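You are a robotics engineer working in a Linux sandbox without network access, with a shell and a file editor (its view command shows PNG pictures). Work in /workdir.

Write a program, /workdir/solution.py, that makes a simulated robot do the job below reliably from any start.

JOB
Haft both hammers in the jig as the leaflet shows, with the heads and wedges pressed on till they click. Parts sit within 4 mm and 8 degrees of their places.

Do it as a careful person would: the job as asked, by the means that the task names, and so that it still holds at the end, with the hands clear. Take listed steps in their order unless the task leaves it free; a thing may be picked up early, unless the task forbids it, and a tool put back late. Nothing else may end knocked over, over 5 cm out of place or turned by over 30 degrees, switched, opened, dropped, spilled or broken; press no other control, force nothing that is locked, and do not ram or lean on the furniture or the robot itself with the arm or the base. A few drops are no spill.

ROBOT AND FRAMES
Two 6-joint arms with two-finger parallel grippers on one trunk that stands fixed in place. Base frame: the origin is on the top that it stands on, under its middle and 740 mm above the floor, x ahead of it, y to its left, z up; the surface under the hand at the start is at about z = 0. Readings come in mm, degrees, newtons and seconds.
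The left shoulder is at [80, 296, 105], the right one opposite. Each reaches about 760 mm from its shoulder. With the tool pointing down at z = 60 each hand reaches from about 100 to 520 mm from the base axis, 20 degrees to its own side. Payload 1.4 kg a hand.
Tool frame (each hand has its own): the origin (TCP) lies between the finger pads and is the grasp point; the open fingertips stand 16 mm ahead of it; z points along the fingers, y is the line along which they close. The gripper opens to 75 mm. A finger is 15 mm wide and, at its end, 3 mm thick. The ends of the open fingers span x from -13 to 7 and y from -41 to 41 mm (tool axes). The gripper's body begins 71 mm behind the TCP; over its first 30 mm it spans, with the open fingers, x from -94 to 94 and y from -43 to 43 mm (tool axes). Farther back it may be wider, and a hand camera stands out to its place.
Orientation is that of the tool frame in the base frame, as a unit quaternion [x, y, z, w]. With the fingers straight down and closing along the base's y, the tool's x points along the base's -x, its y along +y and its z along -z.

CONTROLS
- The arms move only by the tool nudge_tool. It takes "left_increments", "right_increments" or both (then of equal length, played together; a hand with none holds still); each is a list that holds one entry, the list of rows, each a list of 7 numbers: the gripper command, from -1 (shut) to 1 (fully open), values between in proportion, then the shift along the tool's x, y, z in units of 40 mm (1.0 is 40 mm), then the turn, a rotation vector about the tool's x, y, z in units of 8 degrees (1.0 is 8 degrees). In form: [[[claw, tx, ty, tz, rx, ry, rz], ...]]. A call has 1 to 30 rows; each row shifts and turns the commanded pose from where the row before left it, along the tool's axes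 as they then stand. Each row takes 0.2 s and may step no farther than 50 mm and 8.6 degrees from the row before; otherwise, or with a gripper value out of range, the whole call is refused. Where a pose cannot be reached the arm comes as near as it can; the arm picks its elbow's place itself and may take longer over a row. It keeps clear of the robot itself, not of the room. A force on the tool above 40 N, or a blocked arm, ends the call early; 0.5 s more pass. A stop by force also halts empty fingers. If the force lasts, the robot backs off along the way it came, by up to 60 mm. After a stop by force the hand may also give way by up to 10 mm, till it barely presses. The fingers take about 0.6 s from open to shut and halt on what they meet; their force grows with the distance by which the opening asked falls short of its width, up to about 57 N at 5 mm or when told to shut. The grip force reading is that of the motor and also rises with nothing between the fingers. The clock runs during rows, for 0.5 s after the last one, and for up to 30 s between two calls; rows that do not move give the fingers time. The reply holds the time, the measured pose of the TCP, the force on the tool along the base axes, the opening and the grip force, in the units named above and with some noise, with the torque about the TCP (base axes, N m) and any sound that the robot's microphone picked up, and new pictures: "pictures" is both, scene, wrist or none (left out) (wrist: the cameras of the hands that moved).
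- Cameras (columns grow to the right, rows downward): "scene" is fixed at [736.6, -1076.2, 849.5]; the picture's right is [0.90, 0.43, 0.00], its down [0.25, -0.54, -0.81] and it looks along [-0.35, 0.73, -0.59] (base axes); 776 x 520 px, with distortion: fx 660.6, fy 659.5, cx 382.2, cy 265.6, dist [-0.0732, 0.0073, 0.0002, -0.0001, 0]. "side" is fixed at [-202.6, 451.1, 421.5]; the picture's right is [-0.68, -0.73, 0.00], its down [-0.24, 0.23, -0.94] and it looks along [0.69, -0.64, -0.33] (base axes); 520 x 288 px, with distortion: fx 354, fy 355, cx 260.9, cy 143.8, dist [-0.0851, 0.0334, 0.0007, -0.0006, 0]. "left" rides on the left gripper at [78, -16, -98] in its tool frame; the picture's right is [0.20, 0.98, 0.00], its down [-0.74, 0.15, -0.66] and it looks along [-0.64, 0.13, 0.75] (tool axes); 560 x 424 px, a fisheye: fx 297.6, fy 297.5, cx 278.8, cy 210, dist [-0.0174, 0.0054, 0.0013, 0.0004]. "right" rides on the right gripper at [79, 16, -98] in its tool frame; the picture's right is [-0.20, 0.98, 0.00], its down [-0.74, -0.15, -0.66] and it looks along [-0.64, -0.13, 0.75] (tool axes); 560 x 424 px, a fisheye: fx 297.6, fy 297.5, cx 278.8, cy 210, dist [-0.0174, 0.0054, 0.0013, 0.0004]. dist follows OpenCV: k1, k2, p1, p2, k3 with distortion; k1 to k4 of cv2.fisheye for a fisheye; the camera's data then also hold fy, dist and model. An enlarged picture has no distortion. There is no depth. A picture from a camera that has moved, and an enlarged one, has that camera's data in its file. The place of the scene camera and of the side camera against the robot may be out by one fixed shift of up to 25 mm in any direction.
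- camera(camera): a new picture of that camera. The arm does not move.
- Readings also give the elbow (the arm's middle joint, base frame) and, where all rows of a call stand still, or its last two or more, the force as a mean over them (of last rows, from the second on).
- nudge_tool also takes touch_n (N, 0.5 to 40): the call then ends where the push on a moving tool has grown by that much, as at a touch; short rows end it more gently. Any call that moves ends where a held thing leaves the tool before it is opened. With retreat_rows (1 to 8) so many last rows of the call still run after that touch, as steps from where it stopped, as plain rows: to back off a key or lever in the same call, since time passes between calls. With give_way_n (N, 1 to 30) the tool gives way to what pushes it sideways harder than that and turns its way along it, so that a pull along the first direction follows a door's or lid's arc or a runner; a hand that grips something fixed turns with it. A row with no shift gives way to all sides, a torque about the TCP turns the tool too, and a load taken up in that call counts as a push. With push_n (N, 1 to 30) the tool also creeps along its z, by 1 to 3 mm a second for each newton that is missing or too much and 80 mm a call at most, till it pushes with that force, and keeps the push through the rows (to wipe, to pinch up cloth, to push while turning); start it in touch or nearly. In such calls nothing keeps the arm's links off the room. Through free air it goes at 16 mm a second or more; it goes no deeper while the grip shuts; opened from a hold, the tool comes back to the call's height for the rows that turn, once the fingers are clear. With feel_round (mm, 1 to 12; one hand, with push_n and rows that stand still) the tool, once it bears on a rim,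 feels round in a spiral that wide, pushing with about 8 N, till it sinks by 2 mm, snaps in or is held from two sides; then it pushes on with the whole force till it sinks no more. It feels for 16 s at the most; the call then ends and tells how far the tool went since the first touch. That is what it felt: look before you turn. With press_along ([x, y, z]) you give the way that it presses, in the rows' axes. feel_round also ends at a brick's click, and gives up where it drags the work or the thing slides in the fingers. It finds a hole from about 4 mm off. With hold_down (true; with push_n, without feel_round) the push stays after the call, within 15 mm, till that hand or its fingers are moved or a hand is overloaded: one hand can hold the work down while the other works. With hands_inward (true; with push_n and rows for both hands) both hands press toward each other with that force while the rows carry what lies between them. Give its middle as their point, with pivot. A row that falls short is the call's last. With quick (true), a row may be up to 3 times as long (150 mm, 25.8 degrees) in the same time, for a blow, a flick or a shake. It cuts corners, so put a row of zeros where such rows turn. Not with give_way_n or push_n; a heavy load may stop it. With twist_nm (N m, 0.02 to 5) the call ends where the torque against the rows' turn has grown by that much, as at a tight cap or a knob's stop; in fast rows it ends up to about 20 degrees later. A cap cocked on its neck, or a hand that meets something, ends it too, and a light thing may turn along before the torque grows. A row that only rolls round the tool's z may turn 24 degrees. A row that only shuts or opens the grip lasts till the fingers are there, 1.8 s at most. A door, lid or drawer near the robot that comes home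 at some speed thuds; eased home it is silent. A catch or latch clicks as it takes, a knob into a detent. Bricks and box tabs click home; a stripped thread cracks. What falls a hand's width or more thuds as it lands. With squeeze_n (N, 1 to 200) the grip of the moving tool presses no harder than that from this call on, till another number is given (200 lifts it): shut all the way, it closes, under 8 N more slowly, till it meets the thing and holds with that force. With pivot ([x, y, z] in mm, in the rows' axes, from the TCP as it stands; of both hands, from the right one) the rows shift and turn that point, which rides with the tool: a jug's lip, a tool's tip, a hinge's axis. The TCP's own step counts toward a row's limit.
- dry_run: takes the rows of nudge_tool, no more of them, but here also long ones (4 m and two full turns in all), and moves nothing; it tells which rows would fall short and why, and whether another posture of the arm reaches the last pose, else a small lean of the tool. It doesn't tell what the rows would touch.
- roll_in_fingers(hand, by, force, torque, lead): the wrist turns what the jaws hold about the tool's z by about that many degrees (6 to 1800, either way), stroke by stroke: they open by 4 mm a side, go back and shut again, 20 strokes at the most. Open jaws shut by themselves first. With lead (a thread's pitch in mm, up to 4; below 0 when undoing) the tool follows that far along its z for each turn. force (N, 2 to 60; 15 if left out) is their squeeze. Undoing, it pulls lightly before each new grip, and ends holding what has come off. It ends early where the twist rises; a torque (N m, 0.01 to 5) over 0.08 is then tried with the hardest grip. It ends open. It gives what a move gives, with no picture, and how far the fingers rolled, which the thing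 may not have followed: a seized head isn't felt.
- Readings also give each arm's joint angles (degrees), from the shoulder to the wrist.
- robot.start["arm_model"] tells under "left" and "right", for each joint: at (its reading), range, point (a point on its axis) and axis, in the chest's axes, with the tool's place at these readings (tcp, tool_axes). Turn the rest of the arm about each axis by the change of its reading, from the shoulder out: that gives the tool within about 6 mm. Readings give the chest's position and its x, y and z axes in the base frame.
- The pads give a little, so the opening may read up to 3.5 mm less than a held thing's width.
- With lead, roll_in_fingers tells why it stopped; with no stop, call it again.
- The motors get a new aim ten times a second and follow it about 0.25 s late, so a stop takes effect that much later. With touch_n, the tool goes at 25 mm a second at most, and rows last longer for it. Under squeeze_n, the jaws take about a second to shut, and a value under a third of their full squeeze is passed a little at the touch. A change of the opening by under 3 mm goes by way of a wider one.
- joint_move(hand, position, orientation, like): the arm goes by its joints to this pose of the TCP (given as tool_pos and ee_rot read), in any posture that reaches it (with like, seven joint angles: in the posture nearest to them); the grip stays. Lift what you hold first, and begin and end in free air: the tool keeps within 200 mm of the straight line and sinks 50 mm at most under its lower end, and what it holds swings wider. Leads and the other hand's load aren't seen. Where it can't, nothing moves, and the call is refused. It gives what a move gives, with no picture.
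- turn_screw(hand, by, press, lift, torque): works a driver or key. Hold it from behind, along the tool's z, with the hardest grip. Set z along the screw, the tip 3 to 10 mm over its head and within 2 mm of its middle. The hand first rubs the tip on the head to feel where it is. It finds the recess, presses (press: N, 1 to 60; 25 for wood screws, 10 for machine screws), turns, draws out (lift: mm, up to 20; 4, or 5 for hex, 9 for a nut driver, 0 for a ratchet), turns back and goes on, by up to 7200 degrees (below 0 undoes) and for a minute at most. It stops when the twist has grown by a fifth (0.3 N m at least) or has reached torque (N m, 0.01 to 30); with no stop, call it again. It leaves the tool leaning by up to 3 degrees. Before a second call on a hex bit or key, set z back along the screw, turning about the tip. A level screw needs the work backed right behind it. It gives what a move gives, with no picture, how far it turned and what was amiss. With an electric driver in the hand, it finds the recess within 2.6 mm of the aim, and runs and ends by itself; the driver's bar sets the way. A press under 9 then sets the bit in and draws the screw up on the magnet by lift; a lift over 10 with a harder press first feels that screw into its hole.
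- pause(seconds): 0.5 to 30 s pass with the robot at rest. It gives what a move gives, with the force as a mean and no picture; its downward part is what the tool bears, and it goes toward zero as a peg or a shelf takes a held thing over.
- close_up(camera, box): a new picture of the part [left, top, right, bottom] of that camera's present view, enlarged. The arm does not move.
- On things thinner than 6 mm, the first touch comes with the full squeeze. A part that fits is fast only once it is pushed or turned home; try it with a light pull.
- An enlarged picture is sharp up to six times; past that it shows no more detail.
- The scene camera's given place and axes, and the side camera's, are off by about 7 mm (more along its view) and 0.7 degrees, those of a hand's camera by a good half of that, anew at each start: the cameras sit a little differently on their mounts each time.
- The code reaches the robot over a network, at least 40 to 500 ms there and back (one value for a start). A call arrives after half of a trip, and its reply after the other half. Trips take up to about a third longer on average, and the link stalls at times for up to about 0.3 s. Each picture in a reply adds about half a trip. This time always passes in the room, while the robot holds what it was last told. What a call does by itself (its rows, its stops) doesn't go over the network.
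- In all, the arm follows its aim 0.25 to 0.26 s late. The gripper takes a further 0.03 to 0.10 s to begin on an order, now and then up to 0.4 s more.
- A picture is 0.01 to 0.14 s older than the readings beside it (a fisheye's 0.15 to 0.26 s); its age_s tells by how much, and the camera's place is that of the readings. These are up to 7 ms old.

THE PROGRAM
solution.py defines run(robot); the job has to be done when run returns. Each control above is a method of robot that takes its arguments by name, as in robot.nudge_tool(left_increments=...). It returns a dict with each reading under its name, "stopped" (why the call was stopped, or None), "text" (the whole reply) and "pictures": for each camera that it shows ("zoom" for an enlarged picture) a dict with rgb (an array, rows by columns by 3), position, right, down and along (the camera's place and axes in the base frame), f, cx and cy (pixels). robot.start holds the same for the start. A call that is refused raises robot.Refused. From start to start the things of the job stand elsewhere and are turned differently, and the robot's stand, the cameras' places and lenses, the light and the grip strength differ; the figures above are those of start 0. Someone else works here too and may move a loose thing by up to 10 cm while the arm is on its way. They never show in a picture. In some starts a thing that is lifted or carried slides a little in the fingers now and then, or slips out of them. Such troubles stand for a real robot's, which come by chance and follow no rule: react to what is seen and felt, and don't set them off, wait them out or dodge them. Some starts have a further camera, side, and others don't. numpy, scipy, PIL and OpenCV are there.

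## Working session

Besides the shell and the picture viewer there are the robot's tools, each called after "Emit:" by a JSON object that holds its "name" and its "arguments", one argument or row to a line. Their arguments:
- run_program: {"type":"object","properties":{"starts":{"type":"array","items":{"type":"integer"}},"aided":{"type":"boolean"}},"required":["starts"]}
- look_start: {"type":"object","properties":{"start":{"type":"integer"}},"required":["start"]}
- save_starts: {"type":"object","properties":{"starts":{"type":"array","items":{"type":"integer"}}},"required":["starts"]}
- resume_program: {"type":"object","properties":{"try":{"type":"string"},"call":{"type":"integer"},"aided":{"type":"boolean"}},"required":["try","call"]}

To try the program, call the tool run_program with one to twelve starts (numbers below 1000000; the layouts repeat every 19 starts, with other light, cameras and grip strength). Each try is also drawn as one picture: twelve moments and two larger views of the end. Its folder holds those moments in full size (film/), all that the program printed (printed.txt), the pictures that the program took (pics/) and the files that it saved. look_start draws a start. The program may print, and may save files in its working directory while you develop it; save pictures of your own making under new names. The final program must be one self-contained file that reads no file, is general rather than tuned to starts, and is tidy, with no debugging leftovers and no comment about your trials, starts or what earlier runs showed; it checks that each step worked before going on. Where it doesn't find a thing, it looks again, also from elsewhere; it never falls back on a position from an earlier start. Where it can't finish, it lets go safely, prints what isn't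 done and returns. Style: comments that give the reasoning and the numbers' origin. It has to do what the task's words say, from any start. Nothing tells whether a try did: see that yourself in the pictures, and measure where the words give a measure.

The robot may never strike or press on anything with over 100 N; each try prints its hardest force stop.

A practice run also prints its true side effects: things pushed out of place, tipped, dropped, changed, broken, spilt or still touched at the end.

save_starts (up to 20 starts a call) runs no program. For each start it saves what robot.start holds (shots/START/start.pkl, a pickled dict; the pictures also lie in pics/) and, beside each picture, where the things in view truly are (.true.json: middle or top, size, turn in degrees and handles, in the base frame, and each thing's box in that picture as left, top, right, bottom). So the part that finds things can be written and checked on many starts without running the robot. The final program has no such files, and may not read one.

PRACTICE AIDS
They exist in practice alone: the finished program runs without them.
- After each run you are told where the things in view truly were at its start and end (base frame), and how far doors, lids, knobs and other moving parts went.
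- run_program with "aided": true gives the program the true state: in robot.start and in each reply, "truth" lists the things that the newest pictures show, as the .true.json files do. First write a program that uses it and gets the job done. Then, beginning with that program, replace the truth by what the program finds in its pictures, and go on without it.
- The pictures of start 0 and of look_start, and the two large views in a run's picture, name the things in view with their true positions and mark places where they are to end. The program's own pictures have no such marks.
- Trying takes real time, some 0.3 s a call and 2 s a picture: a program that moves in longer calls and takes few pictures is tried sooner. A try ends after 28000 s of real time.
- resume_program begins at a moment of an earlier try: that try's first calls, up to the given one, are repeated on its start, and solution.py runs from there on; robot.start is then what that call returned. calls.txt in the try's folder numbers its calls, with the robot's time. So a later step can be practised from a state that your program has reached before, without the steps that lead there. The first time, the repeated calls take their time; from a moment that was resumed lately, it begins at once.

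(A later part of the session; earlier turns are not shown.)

```bash
cd /workdir && cat src/80_job*
```

```text
# ---------------------------------------------------------------------------
# Finding, taking and laying down
# ---------------------------------------------------------------------------

FORWARD = turn(z=90) @ LEVEL        # a level tool that points along y, closing along x
HOVER = 40.0    # from how far off a grasp is begun
ROLL = 10.0     # by how many degrees an oval shaft may roll between the pads


def hover(name):
    """A wedge needs less, and there is little room for the hand's camera behind the rack."""
    return 22.0 if "wedge" in name else HOVER


def gape(name):
    """By how much the jaws open wider than what they are to take."""
    return 15.0 if "wedge" in name else 22.0


def best_of(options, slack):
    """Of (cost, option) pairs, the best one that is possible: each mm or degree by which
    slack(option) falls short of 10 adds one to its cost."""
    best, least = None, np.inf
    for cost, option in sorted(options, key=lambda pair: pair[0]):
        if cost >= least:
            break
        spare = slack(option)
        if spare >= 0 and cost + max(10 - spare, 0) < least:
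            best, least = option, cost + max(10 - spare, 0)
    return best


def raised(T, by):
    return shift(z=by) @ T


def tip_at(T, tilt=0.0):
    """The tool pose with the fingertips' leading corner at T, the tool pitched about it."""
    return T @ turn(y=tilt) @ shift(6 * np.sign(tilt), 0, -16)


def around(point, size):
    return point + size * np.array(list(itertools.product((-0.7, 0.7), (-0.7, 0.7), (-1, 1))))


def squared(name, T):
    """A thing's pose T in the tool's frame, once the jaws have centred it and turned it true."""
    axis, long = np.argmax(np.abs(T[1, :3])), np.argmax(np.ptp(SHAPES[name].corners, axis=0))
    normal = T[:3, axis] * np.sign(T[1, axis])
    twist = unit(np.cross(normal, (0, 1, 0))) * angle_between(normal, np.array([0, 1.0, 0]))
    x, y, z = apply(T, np.where(np.arange(3) == long, inv(T)[:3, 3], SHAPES[name].middle))
    return shift(x, 0, z) @ turn(*twist) @ shift(-x, -y, -z) @ T


class Hands:
    """One arm works; the other one, the helper, lends its camera."""

    def __init__(self, robot):
        self.bench = bench = Bench(robot)
        self.belief = bench.belief
        self.cameras = {arm: Camera(bench, arm.hand, arm) for arm in bench.arms}
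        self.scene, self.scene_is_true = Camera(bench, "scene"), False
        self.main, self.attempt = bench.arms[0], 0
        self.work_with(self.main)

    def work_with(self, arm):
        self.arm, self.helper = sorted(self.bench.arms, key=lambda other: other is not arm)
        self.eye, self.side_eye = self.cameras[self.arm], self.cameras[self.helper]

    def go(self, arm, T):
        q, room = arm.solve(T)
        if room < 0:
            raise Trouble(f"the {arm.hand} arm cannot reach there")
        self.bench.travel(arm, q)

    def look_at(self, camera, target, azimuth=0, elevation=50, distance=250, roll=0, past=()):
        """Takes a hand's camera to about such a view of a point, clear of the things named
        in past. The azimuth counts from the line from the arm's foot."""
        arm, space = camera.arm, Space(self.bench, camera.arm)
        azimuth += heading(target - arm.foot)

        def slack(view):
            T = camera.aimed(target, *view)
            for name in past:
                back = inv(self.bench.place(name))
                if SHAPES[name].hides(apply(back @ T, camera.mount[:3, 3]), apply(back, [target]), 14).any():
                    return -1
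            return space.slack([T], 25)

        view = best_of([(abs(a) / 3 + abs(e) / 3 + abs(d) / 12 + abs(r) / 6,
                         (azimuth + a, elevation + e, distance + d, roll + r))
                        for a in (0, -10, 10, -20, 20, -32, 32, -45, 45) for e in (0, -12, 12, -24, 24)
                        for d in (0, -45, 50, 110, 190) for r in (0, -35, 35)], slack)
        if view:
            self.go(arm, camera.aimed(target, *view))
        return bool(view)

    def watch(self, names, point, size, cameras=None, least=0.6):
        """Looks closely at the things around a point, and returns those seen. It takes two
        views to tell depth, so the scene camera stands in for a hand's that misses something.
        What is held may have slid along the pads."""
        seen, whole = set(), 0
        for camera in cameras or [self.eye, self.side_eye] + [self.scene] * self.scene_is_true:
            if whole < 2 and camera.faces(point):
                camera.shoot(around(point, size))
                found = {name for name in names if camera.see(
                    name, [spread([5, 0.3, 5, 3, 6, 0.7], self.belief[name])] * (name == self.arm.held), least)}
                seen, whole = seen | found, whole + ({names[0], names[-1]} <= found)
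        return seen

    def spot_jig(self):
        """With both hands drawn in, clear of everything, looks about for the jig."""
        for swing, arm in itertools.product((FOLDED[0], 50, -10, 75, -35), self.bench.arms):
            arm.follow([np.r_[swing, FOLDED[1:]]], rest=2)
            if self.cameras[arm].find(["jig"]) or self.scene.find(["jig"]):
                return
        raise Lost("the jig was not found")

    def find_jig(self):
        """The arm nearer to the jig is the main one. Views of the jig then tell where the scene
        camera truly is and, from several postures, the joints' errors."""
        bench = self.bench
        for arm, camera in self.cameras.items():        # back first: the leaflet may be close ahead
            arm.follow([np.r_[arm.q[0], -15, 100, 75, 90, 0], np.r_[arm.q[0], FOLDED[1:]], FOLDED], rest=2)
            camera.shoot()
            camera.see_fingers()
        self.spot_jig()
        bench.site = bench.place("jig")
        middle = apply(bench.site, (0, 0, 40))
        self.main = min(bench.arms, key=lambda arm: norm(arm.foot - middle))
        self.work_with(self.main)
        self.scene.shoot(around(middle, 200))
        self.scene_is_true = bool(self.scene.see("jig", least=0.7))
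        views = [(self.eye, view) for view in ((0, 50, 280, 0), (-25, 45, 260, -70), (25, 45, 260, 70), (0, 22, 260, 0))]
        views += [(self.side_eye, view) for view in ((0, 40, 330, 50), (0, 30, 330, -40))]
        for camera, view in views:
            if self.look_at(camera, middle, *view):
                camera.shoot()
                camera.see("jig")
        bench.site = bench.place("jig")

    def find(self, wanted, lost_at=None):
        """Sweeps the table till the wanted things are found: where one was lost, around
        the jig, then all that the arms can reach. The scene camera follows each sweep."""
        bench, fallen = self.bench, lost_at is not None
        bench.forget(wanted)

        def missing():
            return [name for name in wanted if name not in bench.things]

        def rings(centre, radii, angles):
            return [centre + apply(turn(z=angle), (r, 0, 0)) for r in radii for angle in angles]

        by_jig = apply(bench.site, [(0, -130, 0), (220, -20, 0), (-220, -20, 0), (330, -60, 0), (-330, -60, 0), (0, -220, 0),
                                    (-250, -170, 0), (250, -170, 0), (320, 90, 0), (-320, 90, 0), (0, 100, 0)])
        sweeps = [(self.eye, 55, [lost_at * [1, 1, 0]])] if fallen else []
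        sweeps += [(self.eye, 55, by_jig), (self.side_eye, 50, by_jig)]
        sweeps += [(camera, 55, rings(camera.arm.foot, (450, 240), range(-80, 81, 40))) for camera in (self.eye, self.side_eye)]
        sweeps += [(self.eye, 35, by_jig)]
        for camera, elevation, targets in sweeps:
            bench.travel(self.helper if camera is self.eye else self.arm, FOLDED)
            for target in targets:
                if missing() and self.look_at(camera, target, 0, elevation, 320):
                    camera.find(missing(), fallen)
            if missing() and self.scene_is_true:
                self.scene.find(missing(), fallen)
            if not missing():
                return
        raise Lost(f"not found: {', '.join(missing())}")

    def room_to_take(self, name, width):
        """A function that tells the slack for a grasp of the thing at some pose."""
        bench = self.bench
        floor = RACK_TOP if name in bench.racked else lowest(name, bench.place(name)) + SUNK
        space = Space(bench, self.arm, ["table"], width + gape(name), without=[name], floor=floor)
        return lambda T: space.slack([T, raised(T, hover(name))], 3 if "wedge" in name else 5)

    def confirm(self, name):
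        """Checks that a thing still is where it was, since someone else works here too. From
        some sides a thing shows poorly, so less is asked once it has been searched for anew."""
        before = self.bench.place(name)
        self.eye.shoot(apply(before, SHAPES[name].corners))
        wider, leaning = [on_table(name, before, 4, 4)], self.eye.leaning(name, before)
        if name in STROKES and name not in self.bench.racked:
            wider.append(on_table(name, before, 8, 6) + (0 if leaning is None else leaning / 4))
        if not self.eye.see(name, wider, 0.7 + 0.05 * ("wedge" in name) - 0.1 * (self.attempt > 0)):
            raise Trouble(f"the {name} is not where it was")

    def touch_down(self, T):
        """Sets the fingertips on whatever they meet within 5 mm of the pose T, without pressing."""
        arm, tips = self.arm, (0, 0, 16)
        q = arm.solve(T)[0]
        down = arm.plumb(q, tips)
        arm.straight(arm.tool(q - 7 * down), 10)
        arm.settle(arm.tool(q - 6 * down), tips, (1.2, 1.2, 1.5, 1.5, 1.5, 1.5), 4)
        arm.follow([arm.goal + down * depth for depth in (3, 6, 8, 10)], 10, rest=1)
        arm.relax()

    def seize(self, name, grasp, width, away=UP):
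        """Grips a thing. grasp is the tool's pose in the thing's frame; the hand comes from away."""
        bench, arm = self.bench, self.arm

        def off(by):
            return shift(*by * away) @ bench.place(name) @ grasp

        arm.opening = width + gape(name)
        self.go(arm, off(hover(name)))
        for thing in ["rack"] * (name in bench.racked) + [name]:
            self.confirm(thing)
        arm.straight(off(hover(name) - 10))
        if "wedge" in name and bench.place(name)[2, 2] < 0.5:       # lying, it is only 4 mm high
            self.touch_down(off(0))
        else:
            arm.straight(off(1), 10)
            arm.settle(off(0), (0, 0, 12), (1.5, 1.5, 1.2, 1.5, 1.5, 1.5), 4)
        if norm(gap(off(0), arm.tool())[:3]) > 6:
            raise Trouble(f"something is in the way of the fingers at the {name}")
        in_hand = squared(name, inv(arm.tool()) @ bench.place(name))
        arm.grip(0)
        if not 0.6 * width - 1 < arm.width < width + 2:       # the pads give, and a shaft tapers
            raise Trouble(f"the jaws did not close on the {name}")
        arm.held = name
        bench.racked.discard(name)
        bench.put(name, in_hand, spread([1.5, 0.2, 1.5, 1.5, 2, 0.7], in_hand) + spread([0] * 5 + [0.7 * ROLL * ("shaft" in name)]))

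    def take(self, name, grasp, width):
        self.seize(name, grasp, width)
        self.arm.straight(raised(self.arm.tool(self.arm.goal), hover(name)), 10, rest=2)
        self.look_in_hand()

    def look_in_hand(self):
        name = self.arm.held
        self.watch([name], apply(self.bench.place(name), SHAPES[name].middle), SHAPES[name].radius, [self.eye])

    def let_go(self, wider):
        arm = self.arm
        arm.unload()
        arm.opening = min(arm.width + 1.5 + wider, 75)
        arm.follow([arm.q], rest=3)

    def lay_down(self, where, wider):
        """Lets go of the held thing at a pose on the table, or as near as the fingertips allow."""
        arm, name = self.arm, self.arm.held
        self.go(arm, raised(where @ inv(self.belief[name]), HOVER))
        self.look_in_hand()
        T = where @ inv(self.belief[name])
        T = raised(T, max(0, 2 - apply(T, [(x, y * arm.width, 16) for x in (-6, 6) for y in (-0.5, 0.5)])[:, 2].min()))
        arm.straight(raised(T, 4), 10)
        arm.settle(T, apply(self.belief[name], SHAPES[name].middle), (3, 3, 1, 2, 2, 2), 3)
        self.let_go(wider)

    def free_spots(self, near):
        """Poses on the table within easy reach, at a cost that grows with the way from a point."""
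        foot, from_jig = self.main.foot, inv(self.bench.site)
        points = [foot + apply(turn(z=a), (r, 0, 0)) for r in (230, 270, 310, 350, 400) for a in range(-80, 81, 10)]
        return [(norm(p - near) / 60 + abs(norm(p - foot) - 310) / 30, shift(*p) @ turn(z=yaw))
                for p in points if p[0] > 130 and abs(p[1]) < 560 and apply(from_jig, p)[1] < 70
                for yaw in range(0, 360, 30)]

    def put_aside(self):
        """Lays the held thing on any free spot, any way up that the hand can manage."""
        arm, name = self.arm, self.arm.held
        space, to_tool = Space(self.bench, arm, ["table"], arm.width + gape(name)), inv(self.belief[name])
        ways = [(abs(pitch) / 3 + bool(roll), on_floor(SHAPES[name], turn(y=pitch) @ turn(x=roll) @ lying_poses(name)[0]))
                for roll in (0, 90, 180, 270) for pitch in (0, -15, 15, -30, 30)]
        options = [(cost + more, spot @ way) for cost, spot in self.free_spots(arm.tool()[:3, 3]) for more, way in ways]
        where = best_of(options, lambda T: space.slack([T @ to_tool, raised(T @ to_tool, HOVER)], 8))
        if where is None:
            raise Trouble(f"there is no room to lay the {name} down")
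        self.lay_down(where, gape(name))

    def with_either_arm(self, plan):
        """What plan() comes to for the main arm or, failing that, for the other one."""
        way = plan()
        if way is None:
            self.work_with(self.helper)
            self.bench.travel(self.helper, FOLDED)
            way = plan()
        return way

    def move(self, name, grasps, width, then, side=0, topple=0):
        """Takes a thing by the best of some grasps and lays it, rolled by side degrees from how
        it lies as a rule, on a free spot where then(its pose) leaves slack. With topple (1 or
        -1) it gets there by a quarter roll that way: it is set on an edge at 57 degrees, well
        past the 45 at which a square block tips over."""
        bench, lying = self.bench, self.bench.place(name)
        release, rest = [on_floor(SHAPES[name], turn(x=roll) @ lying_poses(name)[0]) for roll in (side - 33 * topple, side)]
        rest = shift(y=-15 * topple) @ rest
        wider, leave = (1.5, shift(z=-HOVER)) if topple else (gape(name), np.eye(4))
        spots = self.free_spots(lying[:3, 3])

        def plan():
            to_take, left = self.room_to_take(name, width), grasps
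            for _ in range(6):
                grasp = best_of(left, lambda grasp: to_take(lying @ grasp))
                if grasp is None:
                    return None
                left = [pair for pair in left if norm(gap(pair[1], grasp)[3:]) > 12]
                in_hand = squared(name, inv(grasp))
                space = Space(bench, self.arm, ["table"], width + wider, (name, in_hand))

                def slack(spot):
                    T = spot @ release @ inv(in_hand)
                    room = space.slack([T, T @ leave, raised(T, HOVER)], 8)
                    return room if room < 0 else min(room, then(spot @ rest))

                spot = best_of(spots, slack)
                if spot is not None:
                    return grasp, spot

        way = self.with_either_arm(plan)
        if way is None:
            raise Awkward(f"neither arm can take the {name} as it lies")
        self.take(name, way[0], width)
        self.lay_down(way[1] @ release, wider)
        self.arm.straight(self.arm.tool() @ leave if topple else raised(self.arm.tool(), HOVER), 6)
        bench.put(name, way[1] @ rest, on_table(name, way[1] @ rest, 4, 4))
        self.work_with(self.main)
        bench.travel(self.helper, FOLDED)

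    def sweep(self, name):
        """Pushes a thing along with the shut fingertips, toward where there is most room. That
        gets it out of a corner or off a ledge, and knocks a standing wedge flat. Returns
        whether there was room for it."""
        bench, solid, T = self.bench, SHAPES[name], self.bench.place(name)
        middle = apply(T, solid.middle)
        floor = bench.ground(middle[None])[0]
        strokes = []
        for yaw, aside in itertools.product(range(0, 360, 15), (0, -0.35, 0.35)):
            frame = shift(*middle[:2], floor) @ turn(z=yaw) @ shift(aside * solid.radius)
            behind = apply(inv(frame) @ T, solid.corners)[:, 1].min()
            ends = frame @ shift(y=behind - 11), frame @ shift(y=behind + 45)
            if bench.ground(ends[0][None, :3, 3])[0] != floor:
                continue
            reached = apply(frame, (0, 50, 10))
            cost = (8 * abs(aside) + 10 * norm(T[:2, 0]) * ("wedge" in name) * (1 - abs(frame[:3, 1] @ T[:3, 0]))
                    - min(bench.room_at(reached, name), 50) / 2 + abs(norm(reached - self.main.foot) - 310) / 10)
            strokes += [(cost + abs(tilt) / 4, [tip_at(end @ turn(z=flip) @ DOWN, tilt) for end in ends])
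                        for flip in (0, 180) for tilt in (0, -20, 20, -40, 40)]

        def plan():
            space = Space(bench, self.arm, ["table"], 4, without=[name], floor=floor)
            return best_of(strokes, lambda ends: space.slack(
                [raised(between(*ends, share), height) for share in (0, 0.5, 1) for height in (0, HOVER)], 2))

        way = self.with_either_arm(plan)
        if way is None:
            self.work_with(self.main)
            return False
        arm = self.arm
        arm.opening = 4
        self.go(arm, raised(way[0], HOVER))
        self.touch_down(way[0])
        arm.straight(raised(way[1], arm.tool()[2, 3] - way[0][2, 3] - 1), 6)
        arm.straight(raised(way[1], HOVER))
        bench.put(name, shift(*0.8 * (way[1] - way[0])[:3, 3]) @ T, on_table(name, T, 20, 20))
        self.work_with(self.main)
        return True

    def slide_rack(self, spots, then=lambda T: 10):
        """Moves the rack, just clear of the table, to the best of some spots that leaves slack."""
        bench, arm, start = self.bench, self.arm, self.bench.place("rack")
        bench.forget(bench.racked)
        to_take = self.room_to_take("rack", 40)
        grasps = [(abs(tilt) / 10 + abs(x) / 5, shift(x) @ turn(z=yaw) @ tip_at(shift(z=5) @ DOWN, tilt))
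                  for x in (0, -26, 26) for yaw in (0, 180) for tilt in (0, -20, 20)]
        grasps = [(cost, grasp) for cost, grasp in grasps if to_take(start @ grasp) >= 0]

        def on_the_way(spot, grasp):
            room = to_take(spot @ grasp)
            if room < 0:
                return room
            way = [between(start @ grasp, spot @ grasp, share) for share in np.linspace(0.2, 1, 9)]
            return min(room, Space(bench, arm, ["table"], 40, ("rack", inv(grasp))).slack(way) + 5)

        def grasp_for(spot):
            return best_of(grasps, lambda grasp: on_the_way(spot, grasp))

        def slack(spot):
            room = then(spot)
            grasp = None if room < 0 else grasp_for(spot)
            return -1 if grasp is None else min(room, on_the_way(spot, grasp))

        spot = best_of(spots, slack)
        try:
            if spot is None:
                raise Trouble("there is no better place for the rack")
            grasp = grasp_for(spot)
            self.seize("rack", grasp, 40)
            for T in (raised(start, 6), raised(spot, 6), raised(spot, 2)):
                arm.straight(T @ inv(self.belief["rack"]))
            arm.settle(spot @ inv(self.belief["rack"]), (0, 0, 12), (2, 2, 1, 2, 2, 2), 3)
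            self.let_go(gape("rack"))
            arm.straight(raised(arm.tool(), HOVER))
            bench.put("rack", spot, on_table("rack", spot, 3, 3))
            self.confirm("rack")
        finally:
            bench.place_wedges()
```

```bash
cd /workdir && sed -n 1,330p src/90_job*
```

```text
# ---------------------------------------------------------------------------
# The job
# ---------------------------------------------------------------------------

class Job(Hands):
    def __init__(self, robot):
        super().__init__(robot)
        self.done, self.rack_was = [], None
        self.to_rack = None     # while a wedge is on its way back to the rack: how it is to stand there

    def seat(self, name):
        """The pose at which a part is home. A head takes the jig's direction, as its eye
        lets it turn a little on the tenon."""
        hammer, jig = HAMMER_OF[name], self.bench.place("jig")
        if name == hammer.shaft:
            return jig @ shift(hammer.socket, 0, SOCKET_FLOOR)
        if name == hammer.wedge and self.to_rack is not None:
            return self.bench.pocket(name) @ self.to_rack
        top = self.bench.place(hammer.shaft) @ shift(z=hammer.length)
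        if name == hammer.head:
            return pose(apply(top, (0, 0, -hammer.head_height / 2)), jig[:3, :3])
        return top @ shift(z=-SLOT_DEPTH)

    def miss(self, name):
        return gap(self.seat(name), self.bench.place(name))

    def is_in(self, name):
        """Whether a part is at least started into its place."""
        miss = self.miss(name)
        return norm(miss[:2]) < 6 and -STROKES[name] < miss[2] < STROKES[name] - 1

    def leading_point(self, name):
        return np.array([0, 0, SHAPES[name].corners[:, 2].min()])

    def over(self, name, height):
        """The tool pose that holds a part so high above where it first touches."""
        return raised(self.seat(name), STROKES[name] + height) @ inv(self.belief[name])

    def enter(self, name, beside, size, within, elevation):
        """Starts the held part into its place among the things beside it, to within so many
        mm. The last 2 mm and the first few inside are left to one joint, which the others
        cannot spoil. If it still catches on the rim, places round about are tried."""
        arm, tip = self.arm, self.leading_point(name)

        def mouth():
            return apply(raised(self.seat(name), STROKES[name]), tip)

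        def look():
            seen = self.watch([*beside, name], mouth() + 8 * UP, size)
            if beside[0] not in seen:
                raise Trouble(f"the {beside[0]} is not where it was")
            return apply(self.belief[name], tip)

        self.go(arm, self.over(name, 25))
        for azimuth, ring in ((0, 0), (40, 1.5 * within), (-40, 3 * within)):
            self.look_at(self.side_eye, mouth(), azimuth, elevation, 280,
                         past=[other for other in self.bench.things if other not in (name, *beside)])
            for height in (12, 4):
                look()
                arm.straight(self.over(name, height), 10, rest=2)
            for aside in [(0, 0), *oval(ring, ring, 6 if ring else 1)]:
                point = look()
                q = arm.solve(shift(*aside) @ self.over(name, 0))[0]
                down = arm.plumb(q, point)
                arm.settle(arm.tool(q - 2 * down), point, (within, within, 1.0, 1.5, 1.5, 2), 8)
                arm.follow([arm.goal + down * depth for depth in (2, 4, 6, 8, 9)], 10, rest=1)
                if mouth()[2] - apply(arm.tool(), point)[2] > 3.5:
                    return
                arm.goal = arm.q
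                arm.follow([arm.q - 4 * down], 10, rest=1)
            arm.straight(self.over(name, 25))
            self.belief.loosen(name, spread([1.5, 0.3, 1.5, 1, 1, 1], self.belief[name]))
        raise Trouble(f"the {name} did not go in")

    def lower(self, name, stride):
        """Lowers the held part toward its seat and turns it true, each stride from where the
        last one has left it, so that no strain builds up."""
        arm, tip, short = self.arm, self.leading_point(name), np.inf
        while True:
            T = self.seat(name)
            off = apply(self.bench.place(name), tip) - apply(T, tip)
            if short - off[2] < 1 or off[2] < 1.5 and short < np.inf:
                return
            arm.goal, short = arm.q, off[2]
            arm.straight(shift(*off - min(stride, short) * UP) @ T @ inv(self.belief[name]), 6)

    def press(self, name, q, point, most=32, way=-UP):
        """From the joint angles q, presses with a point of the tool, harder and harder, till the
        part clicks or the arm can do no more."""
        arm = self.arm
        arm.goal, arm.lead, most = q, np.zeros(6), min(most, arm.might(q, way, point))
        with contextlib.suppress(Trouble):
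            for force in [*range(4, most, 4), most]:
                if name not in self.bench.clicked:
                    arm.follow([q], 14, force * unit(way), point, rest=1)
        arm.follow([arm.q], 14, rest=2)

    def release(self, name):
        """Lets go of a part in its place and draws the hand back."""
        bench, arm = self.bench, self.arm
        self.let_go(gape(name))
        bench.put(name, lambda: self.seat(name), spread([0.5, 0.5, 3, 1, 1, 4]))
        if self.to_rack is not None:
            self.to_rack = None
            bench.racked.add(name)
            bench.place_wedges()
        arm.straight(raised(arm.tool(), HOVER) if "wedge" in name else arm.tool() @ shift(z=-HOVER))

    def sits(self, name):
        """Of the 4 mm and 8 degrees allowed, some are kept for the error of measuring; fewer
        if a part has been set anew and is still no better."""
        miss, (mm, degrees) = self.miss(name), (2.5, 5) if self.attempt < 3 else (3.3, 7)
        return norm(miss[:3]) < mm and norm(miss[3:]) < degrees

    def measure(self, name, beside, size):
        """Looks how a part sits in its place."""
        top = apply(self.seat(name), (0, 0, SHAPES[name].corners[:, 2].max() - size / 4))
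        if name not in self.watch([*beside, name], top, size):
            self.look_at(self.eye, top, 0, 25, 170)
            if name not in self.watch([*beside, name], top, size):
                raise Trouble(f"the {name} is not seen in its place")

    def check(self, name):
        """Judges a part as it has been measured. A wedge that has clicked is fast as it is."""
        clicked, miss = name in self.bench.clicked, self.miss(name)
        if not (clicked or "shaft" in name or self.attempt >= 3 and miss[2] < 0.7):
            raise Trouble(f"the {name} has not clicked")
        if not (self.sits(name) or clicked and "wedge" in name):
            raise Trouble(f"the {name} sits {norm(miss[:3]):.1f} mm and {norm(miss[3:]):.1f} degrees off")

    def stand_shaft(self, name):
        bench, arm, hammer = self.bench, self.arm, HAMMER_OF[name]

        def grasp_at(height, tilt):
            return tip_at(shift(0, hammer.butt[1] / 2 - 3.5, height) @ FORWARD, tilt)

        def see_slot(camera):
            """An oval's outline tells little of how it is turned; the slot in its top tells it well."""
            top = apply(bench.place(name), (0, 0, hammer.length - 8))
            self.look_at(camera, top, 0, 40, 190)
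            self.watch([name], top, 25, [camera])

        width, seat, standing = hammer.butt[0] - 1.5, self.seat(name), self.is_in(name)
        if bench.place(name)[2, 1] > 0.5:
            bench.put(name, lambda: bench.place(name) @ turn(z=180), 0.0)
        to_take, at_jig = self.room_to_take(name, width), Space(bench, arm, opening=width + gape(name), without=[name])

        def slack(grasp):
            way = [seat @ turn(z=roll) @ grasp @ shift(z=-back) for roll in (-ROLL, ROLL) for back in (0, HOVER / 2, HOVER)]
            return at_jig.slack([raised(seat @ grasp, STROKES[name] + 25), *way], 3)

        # A low grasp with the tool nose down lets the hand's camera see the butt.
        grasps = [(abs(tilt - 15) / 4 + abs(height - 85) / 10, grasp_at(height, tilt))
                  for tilt in range(-25, 36, 5) for height in range(85, 165, 10)]
        grasp = best_of(grasps, slack)
        if grasp is None:
            raise Trouble("the jig is out of reach")
        if standing:
            self.seize(name, grasp, width, -(seat @ grasp)[:3, 2])
            see_slot(self.side_eye)
        else:
            direct = best_of(grasps, lambda grasp: min(to_take(bench.place(name) @ grasp), slack(grasp)))
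            if direct is None:      # it lies too far out, or the wrong way round
                self.move(name, [(abs(tilt) / 8 + abs(height - 115) / 10, grasp_at(height, tilt) @ turn(z=flip))
                                 for tilt in range(-40, 41, 10) for height in range(55, 170, 20) for flip in (0, 180)],
                          width, lambda T: to_take(T @ grasp))
            self.take(name, grasp if direct is None else direct, width)
            self.go(arm, self.over(name, 25))
            see_slot(self.side_eye)
            self.enter(name, ["jig"], 45, 0.6, 28)
        self.lower(name, 12)
        self.release(name)
        self.watch([name], apply(seat, (0, 0, 150)), 150)
        self.look_at(self.eye, apply(seat, (0, 0, hammer.length - 8)), 0, 30, 150)
        self.measure(name, [], 25)
        self.check(name)

    def lay_ready(self, name, grasp):
        """Gets a head to lie on its side, the one that is to face the leaflet, where the hand
        can take it by a grasp. From any other side it is toppled there."""
        bench, hammer = self.bench, HAMMER_OF[name]
        to_take = self.room_to_take(name, hammer.head_height)
        while True:
            side = 90 * round(heading(bench.place(name)[2, [2, 1]]) / 90)
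            if side == -90 and to_take(bench.place(name) @ grasp) >= 0:
                return
            topple = {-90: 0, 0: -1, 90: -1}.get(side, 1)
            after = wrap(side + 90 * topple)
            grasps = [(abs(pitch) / 6 + abs(roll) / 2, turn(x=-side) @ turn(z=yaw) @ tip_at(
                shift(-4 + pitch / 6, 0, 9.5 - hammer.head_height / 2 + abs(roll) / 6) @ DOWN @ turn(x=roll), pitch))
                      for yaw in (0, 180) for pitch in range(-45, 36, 5) for roll in (0, -8, 8, -16, 16, -24, 24)]
            self.move(name, grasps, hammer.head_height if side % 180 else hammer.head_width,
                      lambda T: to_take(T @ grasp) if after == -90 else 10, after, topple)
            if after == -90:
                return

    def mount_head(self, name):
        """The wrist cannot point down at the height of the shafts' tops, so a head has to come
        in a level hand, held by its eye faces. For that it is taken as it lies on its side."""
        bench, hammer = self.bench, HAMMER_OF[name]
        grasp = tip_at(shift(-27, hammer.head_width / 2 - 3.5) @ turn(x=-90))
        if self.is_in(name):
            self.seize(name, grasp, hammer.head_height, -self.seat(name)[:3, 1])
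        else:
            self.lay_ready(name, grasp)
            self.take(name, grasp, hammer.head_height)
            self.enter(name, [hammer.shaft], 55, 0.4, -6)
        self.lower(name, 8)
        self.press(name, self.arm.q, self.belief[name][:3, 3], 8)
        self.release(name)
        self.belief.loosen(hammer.shaft, spread([0.3, 0.3, 0.3, 0.5, 0.5, 3]))
        if name not in bench.clicked:
            self.drive_home(name)
        self.measure(name, [hammer.shaft], 70)
        if name not in bench.clicked and self.miss(name)[2] < 2:
            self.seize(name, grasp, hammer.head_height, -self.seat(name)[:3, 1])
            self.pull(name)
            self.measure(name, [hammer.shaft], 70)
        self.check(name)

    def pull(self, name):
        """Lifts a head that has gone all the way down without a click. If the shaft comes with
        it, it is fast after all. If not, it has turned over in a fall, which does not show."""
        bench, arm, shaft = self.bench, self.arm, HAMMER_OF[name].shaft
        home, neck = arm.tool(), apply(self.seat(name), (0, 0, 10))
        arm.straight(self.over(name, 10), 6, rest=2)
        self.belief.loosen(shaft, spread([1, 1, 25, 1, 1, 3]))
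        seen = self.watch([shaft], neck, 70)
        fast = self.miss(shaft)[2] > 15
        bench.put(shaft, lambda: self.seat(shaft), spread([0.5, 0.5, 0.3, 0.5, 0.5, 4]))
        if seen and not fast:
            bench.put(name, lambda: self.belief[name] @ turn(x=180), 0.0)
            raise Trouble(f"the {name} is upside down")
        if fast:
            bench.clicked.add(name)
        arm.straight(home, 6)
        self.release(name)

    def drive_home(self, name):
        """A tight head takes some 20 N, more than a level hand can give. So the fingertips press
        from above, on either side of the eye, where the tenon does not come through. Pushing
        a little away from the robot as well eases the wrist."""
        arm, hammer, tips = self.arm, HAMMER_OF[name], np.array([6, 0, 16.0])
        opening = 0.85 * hammer.butt[0]
        space = Space(self.bench, arm, [name, hammer.shaft], opening)

        def on_top(hold, height=0):
            return raised(self.seat(name) @ hold, hammer.head_height / 2 + height)

        holds = [(abs(yaw) / 10, turn(z=90 + yaw) @ tip_at(DOWN, tilt)) for yaw in range(-30, 31, 10) for tilt in range(-60, -24, 5)]
        hold = best_of([(cost - arm.might(arm.solve(on_top(hold))[0], -UP, tips), hold) for cost, hold in holds],
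                       lambda hold: space.slack([on_top(hold), on_top(hold, 35)]))
        if hold is None:
            raise Trouble(f"the top of the {name} is out of reach")
        arm.opening = opening
        self.go(arm, on_top(hold, 35))
        if name not in self.watch([hammer.shaft, name], self.seat(name)[:3, 3], 65) or not self.is_in(name):
            raise Trouble(f"the {name} is not seen on its shaft")
        arm.straight(on_top(hold, 15), 10, rest=2)
        arm.settle(on_top(hold, 14), tips, (1, 1, 2, 2, 2, 2), 3)
        arm.straight(on_top(hold), 8)
        q, ahead = arm.goal, unit(on_top(hold)[:3, 2] * [1, 1, 0])
        for lean in (0, 0.15, 0.15):
            self.press(name, q, tips, way=lean * ahead - UP)
        arm.straight(on_top(hold, HOVER))
        self.belief.loosen(name, spread([0.3, 0.3, 4, 0.5, 0.5, 3]))
        self.belief.loosen(hammer.shaft, spread([0.3, 0.3, 0.3, 0.5, 0.5, 3]))

    def shift_rack(self, then):
        """Slides the rack to the nearest place T where then(T, space) leaves a good slack."""
        bench, rack = self.bench, self.bench.place("rack")
        self.answer_for_rack()
        space = Space(bench, self.arm, ["table"], 13 + gape("wedge"), without=["rack", *bench.racked])
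        self.slide_rack([(np.hypot(x, y) / 20 + abs(yaw) / 15, shift(x, y) @ rack @ turn(z=yaw))
                         for x in range(-160, 161, 20) for y in range(-160, 161, 20) for yaw in (0, -20, 20)],
                        lambda T: then(T, space))

    def make_room(self, name):
        """Takes the rack away from a thing that it hems in."""
        place = self.bench.place(name)[:2, 3]
        if norm(self.bench.place("rack")[:2, 3] - place) > 100:
            raise Lost(f"the {name} is out of reach")
        self.bench.travel(self.helper, FOLDED)
        self.shift_rack(lambda T, space: norm(T[:2, 3] - place) - 120)

    def rack_wedge(self, name):
        """A fallen wedge can only be pinched by its edges, and a hand that holds it so cannot
        reach the slot. It is stood in the rack again. Standing it up turns the hand by a right
        angle, which the table allows only from about half of that, one way or the other."""
        bench, arm, width = self.bench, self.arm, np.ptp(SHAPES[name].corners[:, 1])

        def pinch(tilt, yaw, at=WEDGE_LENGTH - 7):      # with the fingertips on the table
            return shift(2.3, 0, at) @ turn(y=-90) @ turn(z=yaw) @ tip_at(DOWN, tilt)

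        def to_stand(option, rack, space):
            T = rack @ shift(HAMMER_OF[name].slot, 0, RACK_FLOOR) @ option[1] @ option[0]
            return space.slack([T, raised(T, HOVER)], 1)

        def possible(options):
            space = Space(bench, arm, ["rack"], width + gape(name), without=[name])
            return [(cost, option) for cost, option in options if to_stand(option, bench.place("rack"), space) >= 0]

        def best_option():
            to_take = self.room_to_take(name, width)
            return best_of(options, lambda option: to_take(bench.place(name) @ option[0]))

        if not arm.held:
            if abs(bench.place(name)[2, 0]) < 0.95:
                raise Awkward(f"the {name} does not lie flat")
            options = [(0, (pinch(*way), turn(z=flip))) for way in ((-42, 180), (-45, 180), (30, 0), (32, 0)) for flip in (0, 180)]
            if not possible(options):
                self.shift_rack(lambda T, space: max(to_stand(option, T, space) for _, option in options) - 2)
            options = possible(options)
            if not best_option():
                to_take = self.room_to_take(name, width)
                self.move(name, [(abs(tilt) / 8, pinch(tilt, yaw, WEDGE_LENGTH / 2)) for tilt in range(-40, 31, 10) for yaw in (0, 180)],
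                          width, lambda T: max([to_take(T @ option[0]) for _, option in options], default=-1))
            option = best_option()
            if not option:
                raise Trouble(f"the {name} cannot be taken as it lies")
            self.to_rack = option[1]
            self.take(name, option[0], width)
        if not self.is_in(name):
            self.enter(name, ["rack"], 45, 0.7, 30)
        self.lower(name, 6)
        self.release(name)

    def set_wedge(self, name):
```

```bash
cd /workdir && sed -n '331,$p' src/90_job*
```

```text
        """A wedge is taken by its flat faces, with the tool already tilted as far as it has to
        be up at the head. Where the rack stands too near the arm's foot for that, it is moved."""
        bench, arm, hammer = self.bench, self.arm, HAMMER_OF[name]
        if self.to_rack is not None or not (arm.held or name in bench.racked or self.is_in(name)):
            self.rack_wedge(name)
        seat, at_jig = self.seat(name), Space(bench, arm, [hammer.head, hammer.shaft], 4 + gape(name), without=[name])
        grasps = [(abs(tilt + 45) / 4, turn(z=90) @ tip_at(shift(z=WEDGE_LENGTH - 10) @ DOWN, tilt))
                  for tilt in range(-60, -24, 5)]
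        grasps = [(cost, grasp) for cost, grasp in grasps if at_jig.slack([seat @ grasp, raised(seat @ grasp, HOVER)]) > 0
                  and arm.might(arm.solve(seat @ grasp)[0], -UP, (0, 0, 10)) >= 15]
        if not grasps:
            raise Trouble("the jig is out of reach")
        options = [(cost, (turn(z=flip), grasp)) for cost, grasp in grasps for flip in (0, 180)]

        def best_option():
            to_take = self.room_to_take(name, 4)
            return best_of(options, lambda option: to_take(bench.place(name) @ option[0] @ option[1]))

        def from_rack(rack, space):
            return min(max(space.slack([T, raised(T, hover(name))]) for T in (
                rack @ shift(HAMMER_OF[wedge].slot, 0, RACK_FLOOR) @ flip @ grasp for _, (flip, grasp) in options))
                for wedge in bench.racked) - 6

        if self.is_in(name) and not arm.held:
            self.seize(name, min(grasps, key=lambda pair: pair[0])[1], 4)
        elif not arm.held:
            option = best_option() or self.shift_rack(from_rack) or best_option()
            if not option:
                raise Trouble(f"the {name} is out of reach")
            bench.put(name, lambda: bench.place(name) @ option[0], 0.0)
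            self.take(name, option[1], 4)
        if not self.is_in(name):
            self.enter(name, [hammer.head, hammer.shaft], 35, 0.7, 25)
        self.lower(name, 6)
        self.press(name, arm.q, self.belief[name][:3, 3])
        self.release(name)
        self.measure(name, [hammer.head, hammer.shaft], 40)
        self.check(name)

    def return_rack(self, _):
        self.slide_rack([(np.hypot(x, y) / 2, shift(x, y) @ self.rack_was) for x in (-15, 0, 15) for y in (-15, 0, 15)])

    def free_hand(self):
        """After a mishap: leaves what is held in a safe place and gets the hand clear. Only a
        wedge stays in the hand, since it is hard to pick up from the table."""
        arm = self.arm
        with contextlib.suppress(Trouble):
            arm.follow([arm.q], rest=2)     # tells whether the load is still there
        if arm.held in STROKES and self.is_in(arm.held):
            self.release(arm.held)
        elif arm.held and "wedge" not in arm.held:
            self.put_aside()
        elif not arm.held and arm.opening == 0:     # the jaws may have caught something all the same
            self.let_go(10)
        space = Space(self.bench, arm)
        if space.clearance(arm.q) < 15:
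            ways = [raised(arm.tool() @ shift(z=-back), up) for back, up in ((0, 30), (30, 0), (20, 20), (0, 0))]
            with contextlib.suppress(Trouble):
                arm.straight(max(ways[:1 if arm.held else None], key=lambda T: space.slack([T])), 10)
        self.work_with(self.main)

    def stays(self, name, cameras):
        """Whether one of some cameras sees the jig or the rack about where it was."""
        before = self.bench.place(name)
        middle = apply(before, SHAPES[name].middle)
        for camera in cameras:
            if camera is self.scene or self.look_at(camera, middle, 0, 45, 330):
                camera.shoot(around(middle, SHAPES[name].radius + 20))
                if camera.see(name, [on_table(name, before, 5, 3)], 0.7):
                    return True
        return False

    def check_jig(self):
        """If the jig has been moved, finds it again. The parts in it have gone with it."""
        bench, things = self.bench, self.bench.things[:]
        if not self.stays("jig", [self.scene] * self.scene_is_true + [self.side_eye]):
            for arm in bench.arms:
                bench.travel(arm, FOLDED)
            bench.forget(["jig", *self.done])
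            try:
                self.spot_jig()
            finally:
                bench.things = things
        for name in self.done:
            bench.put(name, lambda: self.seat(name), spread([0.4, 0.4, 0.3, 0.4, 0.4, 4]))

    def find_rack(self):
        """Finds the rack again. Till it is found, it counts as standing where it stood."""
        bench, things = self.bench, self.bench.things[:]
        bench.forget(bench.racked)
        try:
            self.find(["rack"], bench.place("rack")[:3, 3])
        finally:
            bench.things = things

    def answer_for_rack(self):
        """The rack may have been pushed, or is about to be. It is to end where it stood before."""
        self.rack_was = self.bench.place("rack") if self.rack_was is None else self.rack_was

    def is_at(self, name, place):
        """Looks whether a part is at place(), or a little higher. The rim of an empty slot looks
        like the top of a wedge that is sunk into it."""
        top = apply(place(), (0, 0, SHAPES[name].corners[:, 2].max()))
        self.bench.put(name, lambda: raised(place(), 3), spread([0.7, 0.7, 4, 3, 3, 4]))
        self.look_at(self.eye, top, 0, 25, 200)
        seen = self.watch([name], top, min(1.5 * SHAPES[name].radius, 60), least=0.75 if "wedge" in name else 0.6)
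        return name in seen and gap(place(), self.bench.place(name))[2] > -3

    def locate(self, name):
        """Finds out where a part has got to: into its place, into the rack or onto the table."""
        bench, last = self.bench, self.bench.place(name)

        def is_near(place):
            off = (last - place())[:3, 3]
            return norm(off[:2]) < 30 and off[2] > -15 and abs(last[2, 2]) > 0.7

        self.to_rack = None
        if is_near(lambda: self.seat(name)) and self.is_at(name, lambda: self.seat(name)):
            return
        if "wedge" in name:
            at_rack = is_near(lambda: bench.pocket(name))
            bench.forget([name])
            self.find_rack()
            if at_rack and self.is_at(name, lambda: bench.pocket(name)):
                bench.racked.add(name)
                return
            bench.racked.discard(name)
        self.find([name], last[:3, 3])
        if "head" in name and bench.place(name)[2, 1:3] @ last[2, 1:3] < -0.5:     # likely, the same side is still up
            bench.put(name, lambda: bench.place(name) @ turn(x=180), 0.0)

    def recover(self, name, trouble):
        """Gets ready for another attempt: what has gone wrong may have moved more than the part."""
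        bench = self.bench
        self.free_hand()
        self.check_jig()
        if name == "rack" or self.arm.held:
            if name == "rack" or self.to_rack is not None:
                self.find_rack()
            return
        last = bench.place(name)
        self.locate(name)
        if "wedge" not in name:
            self.answer_for_rack()
            with contextlib.suppress(Lost):
                if not self.stays("rack", [self.eye]):
                    self.find_rack()
        if isinstance(trouble, Awkward) and norm(gap(last, bench.place(name))[:3]) < 20:
            if not self.sweep(name):
                self.make_room(name)
            self.locate(name)

    def insist(self, step, name):
        troubles = []
        for self.attempt in range(14):
            try:
                if troubles:
                    self.recover(name, troubles[-1])
                self.bench.travel(self.helper, FOLDED)
                self.bench.listen_for = name
                return step(name)
            except (Trouble, np.linalg.LinAlgError) as trouble:
                print(f"Trouble with the {name}: {trouble}.")
                troubles.append(trouble)
                if sum(isinstance(trouble, Lost) for trouble in troubles) == 2:
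                    break
        raise Trouble(f"the {name} could not be put in its place")

    def do(self):
        """The leaflet's order: both shafts, both heads, both wedges. The hammer farther from
        the helper comes first each time, so that the other does not block its view."""
        self.find_jig()
        self.find(["rack"] + [name for hammer in HAMMERS for name in (hammer.shaft, hammer.head)])
        hammers = sorted(HAMMERS, key=lambda hammer: -norm(self.seat(hammer.shaft)[:3, 3] - self.helper.foot))
        for k, step in enumerate((self.stand_shaft, self.mount_head, self.set_wedge)):
            for hammer in hammers:
                self.insist(step, hammer[k])
                self.done.append(hammer[k])
        for hammer in hammers:      # pressing the wedge may have turned a hammer in its socket
            if abs(self.miss(hammer.head)[5]) > 6:
                self.insist(self.mount_head, hammer.head)

    def clear_up(self):
        self.free_hand()
        if self.arm.held:
            self.put_aside()
            self.free_hand()
        if self.rack_was is not None:       # half of the 5 cm and 30 degrees allowed
            off = gap(self.rack_was, self.bench.place("rack"))
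            if norm(off[:3]) > 25 or norm(off[3:]) > 15:
                self.insist(self.return_rack, "rack")

    def withdraw(self):
        for _ in range(3):
            with contextlib.suppress(Trouble):
                self.free_hand()
                for arm in (self.helper, self.arm):
                    self.bench.travel(arm, FOLDED)
                return
        raise Trouble("the hands could not be drawn back")


def run(robot):
    job = Job(robot)
    for part in (job.do, job.clear_up, job.withdraw):
        try:
            part()
        except (Trouble, np.linalg.LinAlgError) as trouble:
            print(f"Stopped: {trouble}.")
    left = [name for name in STROKES if name not in job.done]
    print(f"Not done: {', '.join(left)}." if left else "Both hammers are hafted.")
```

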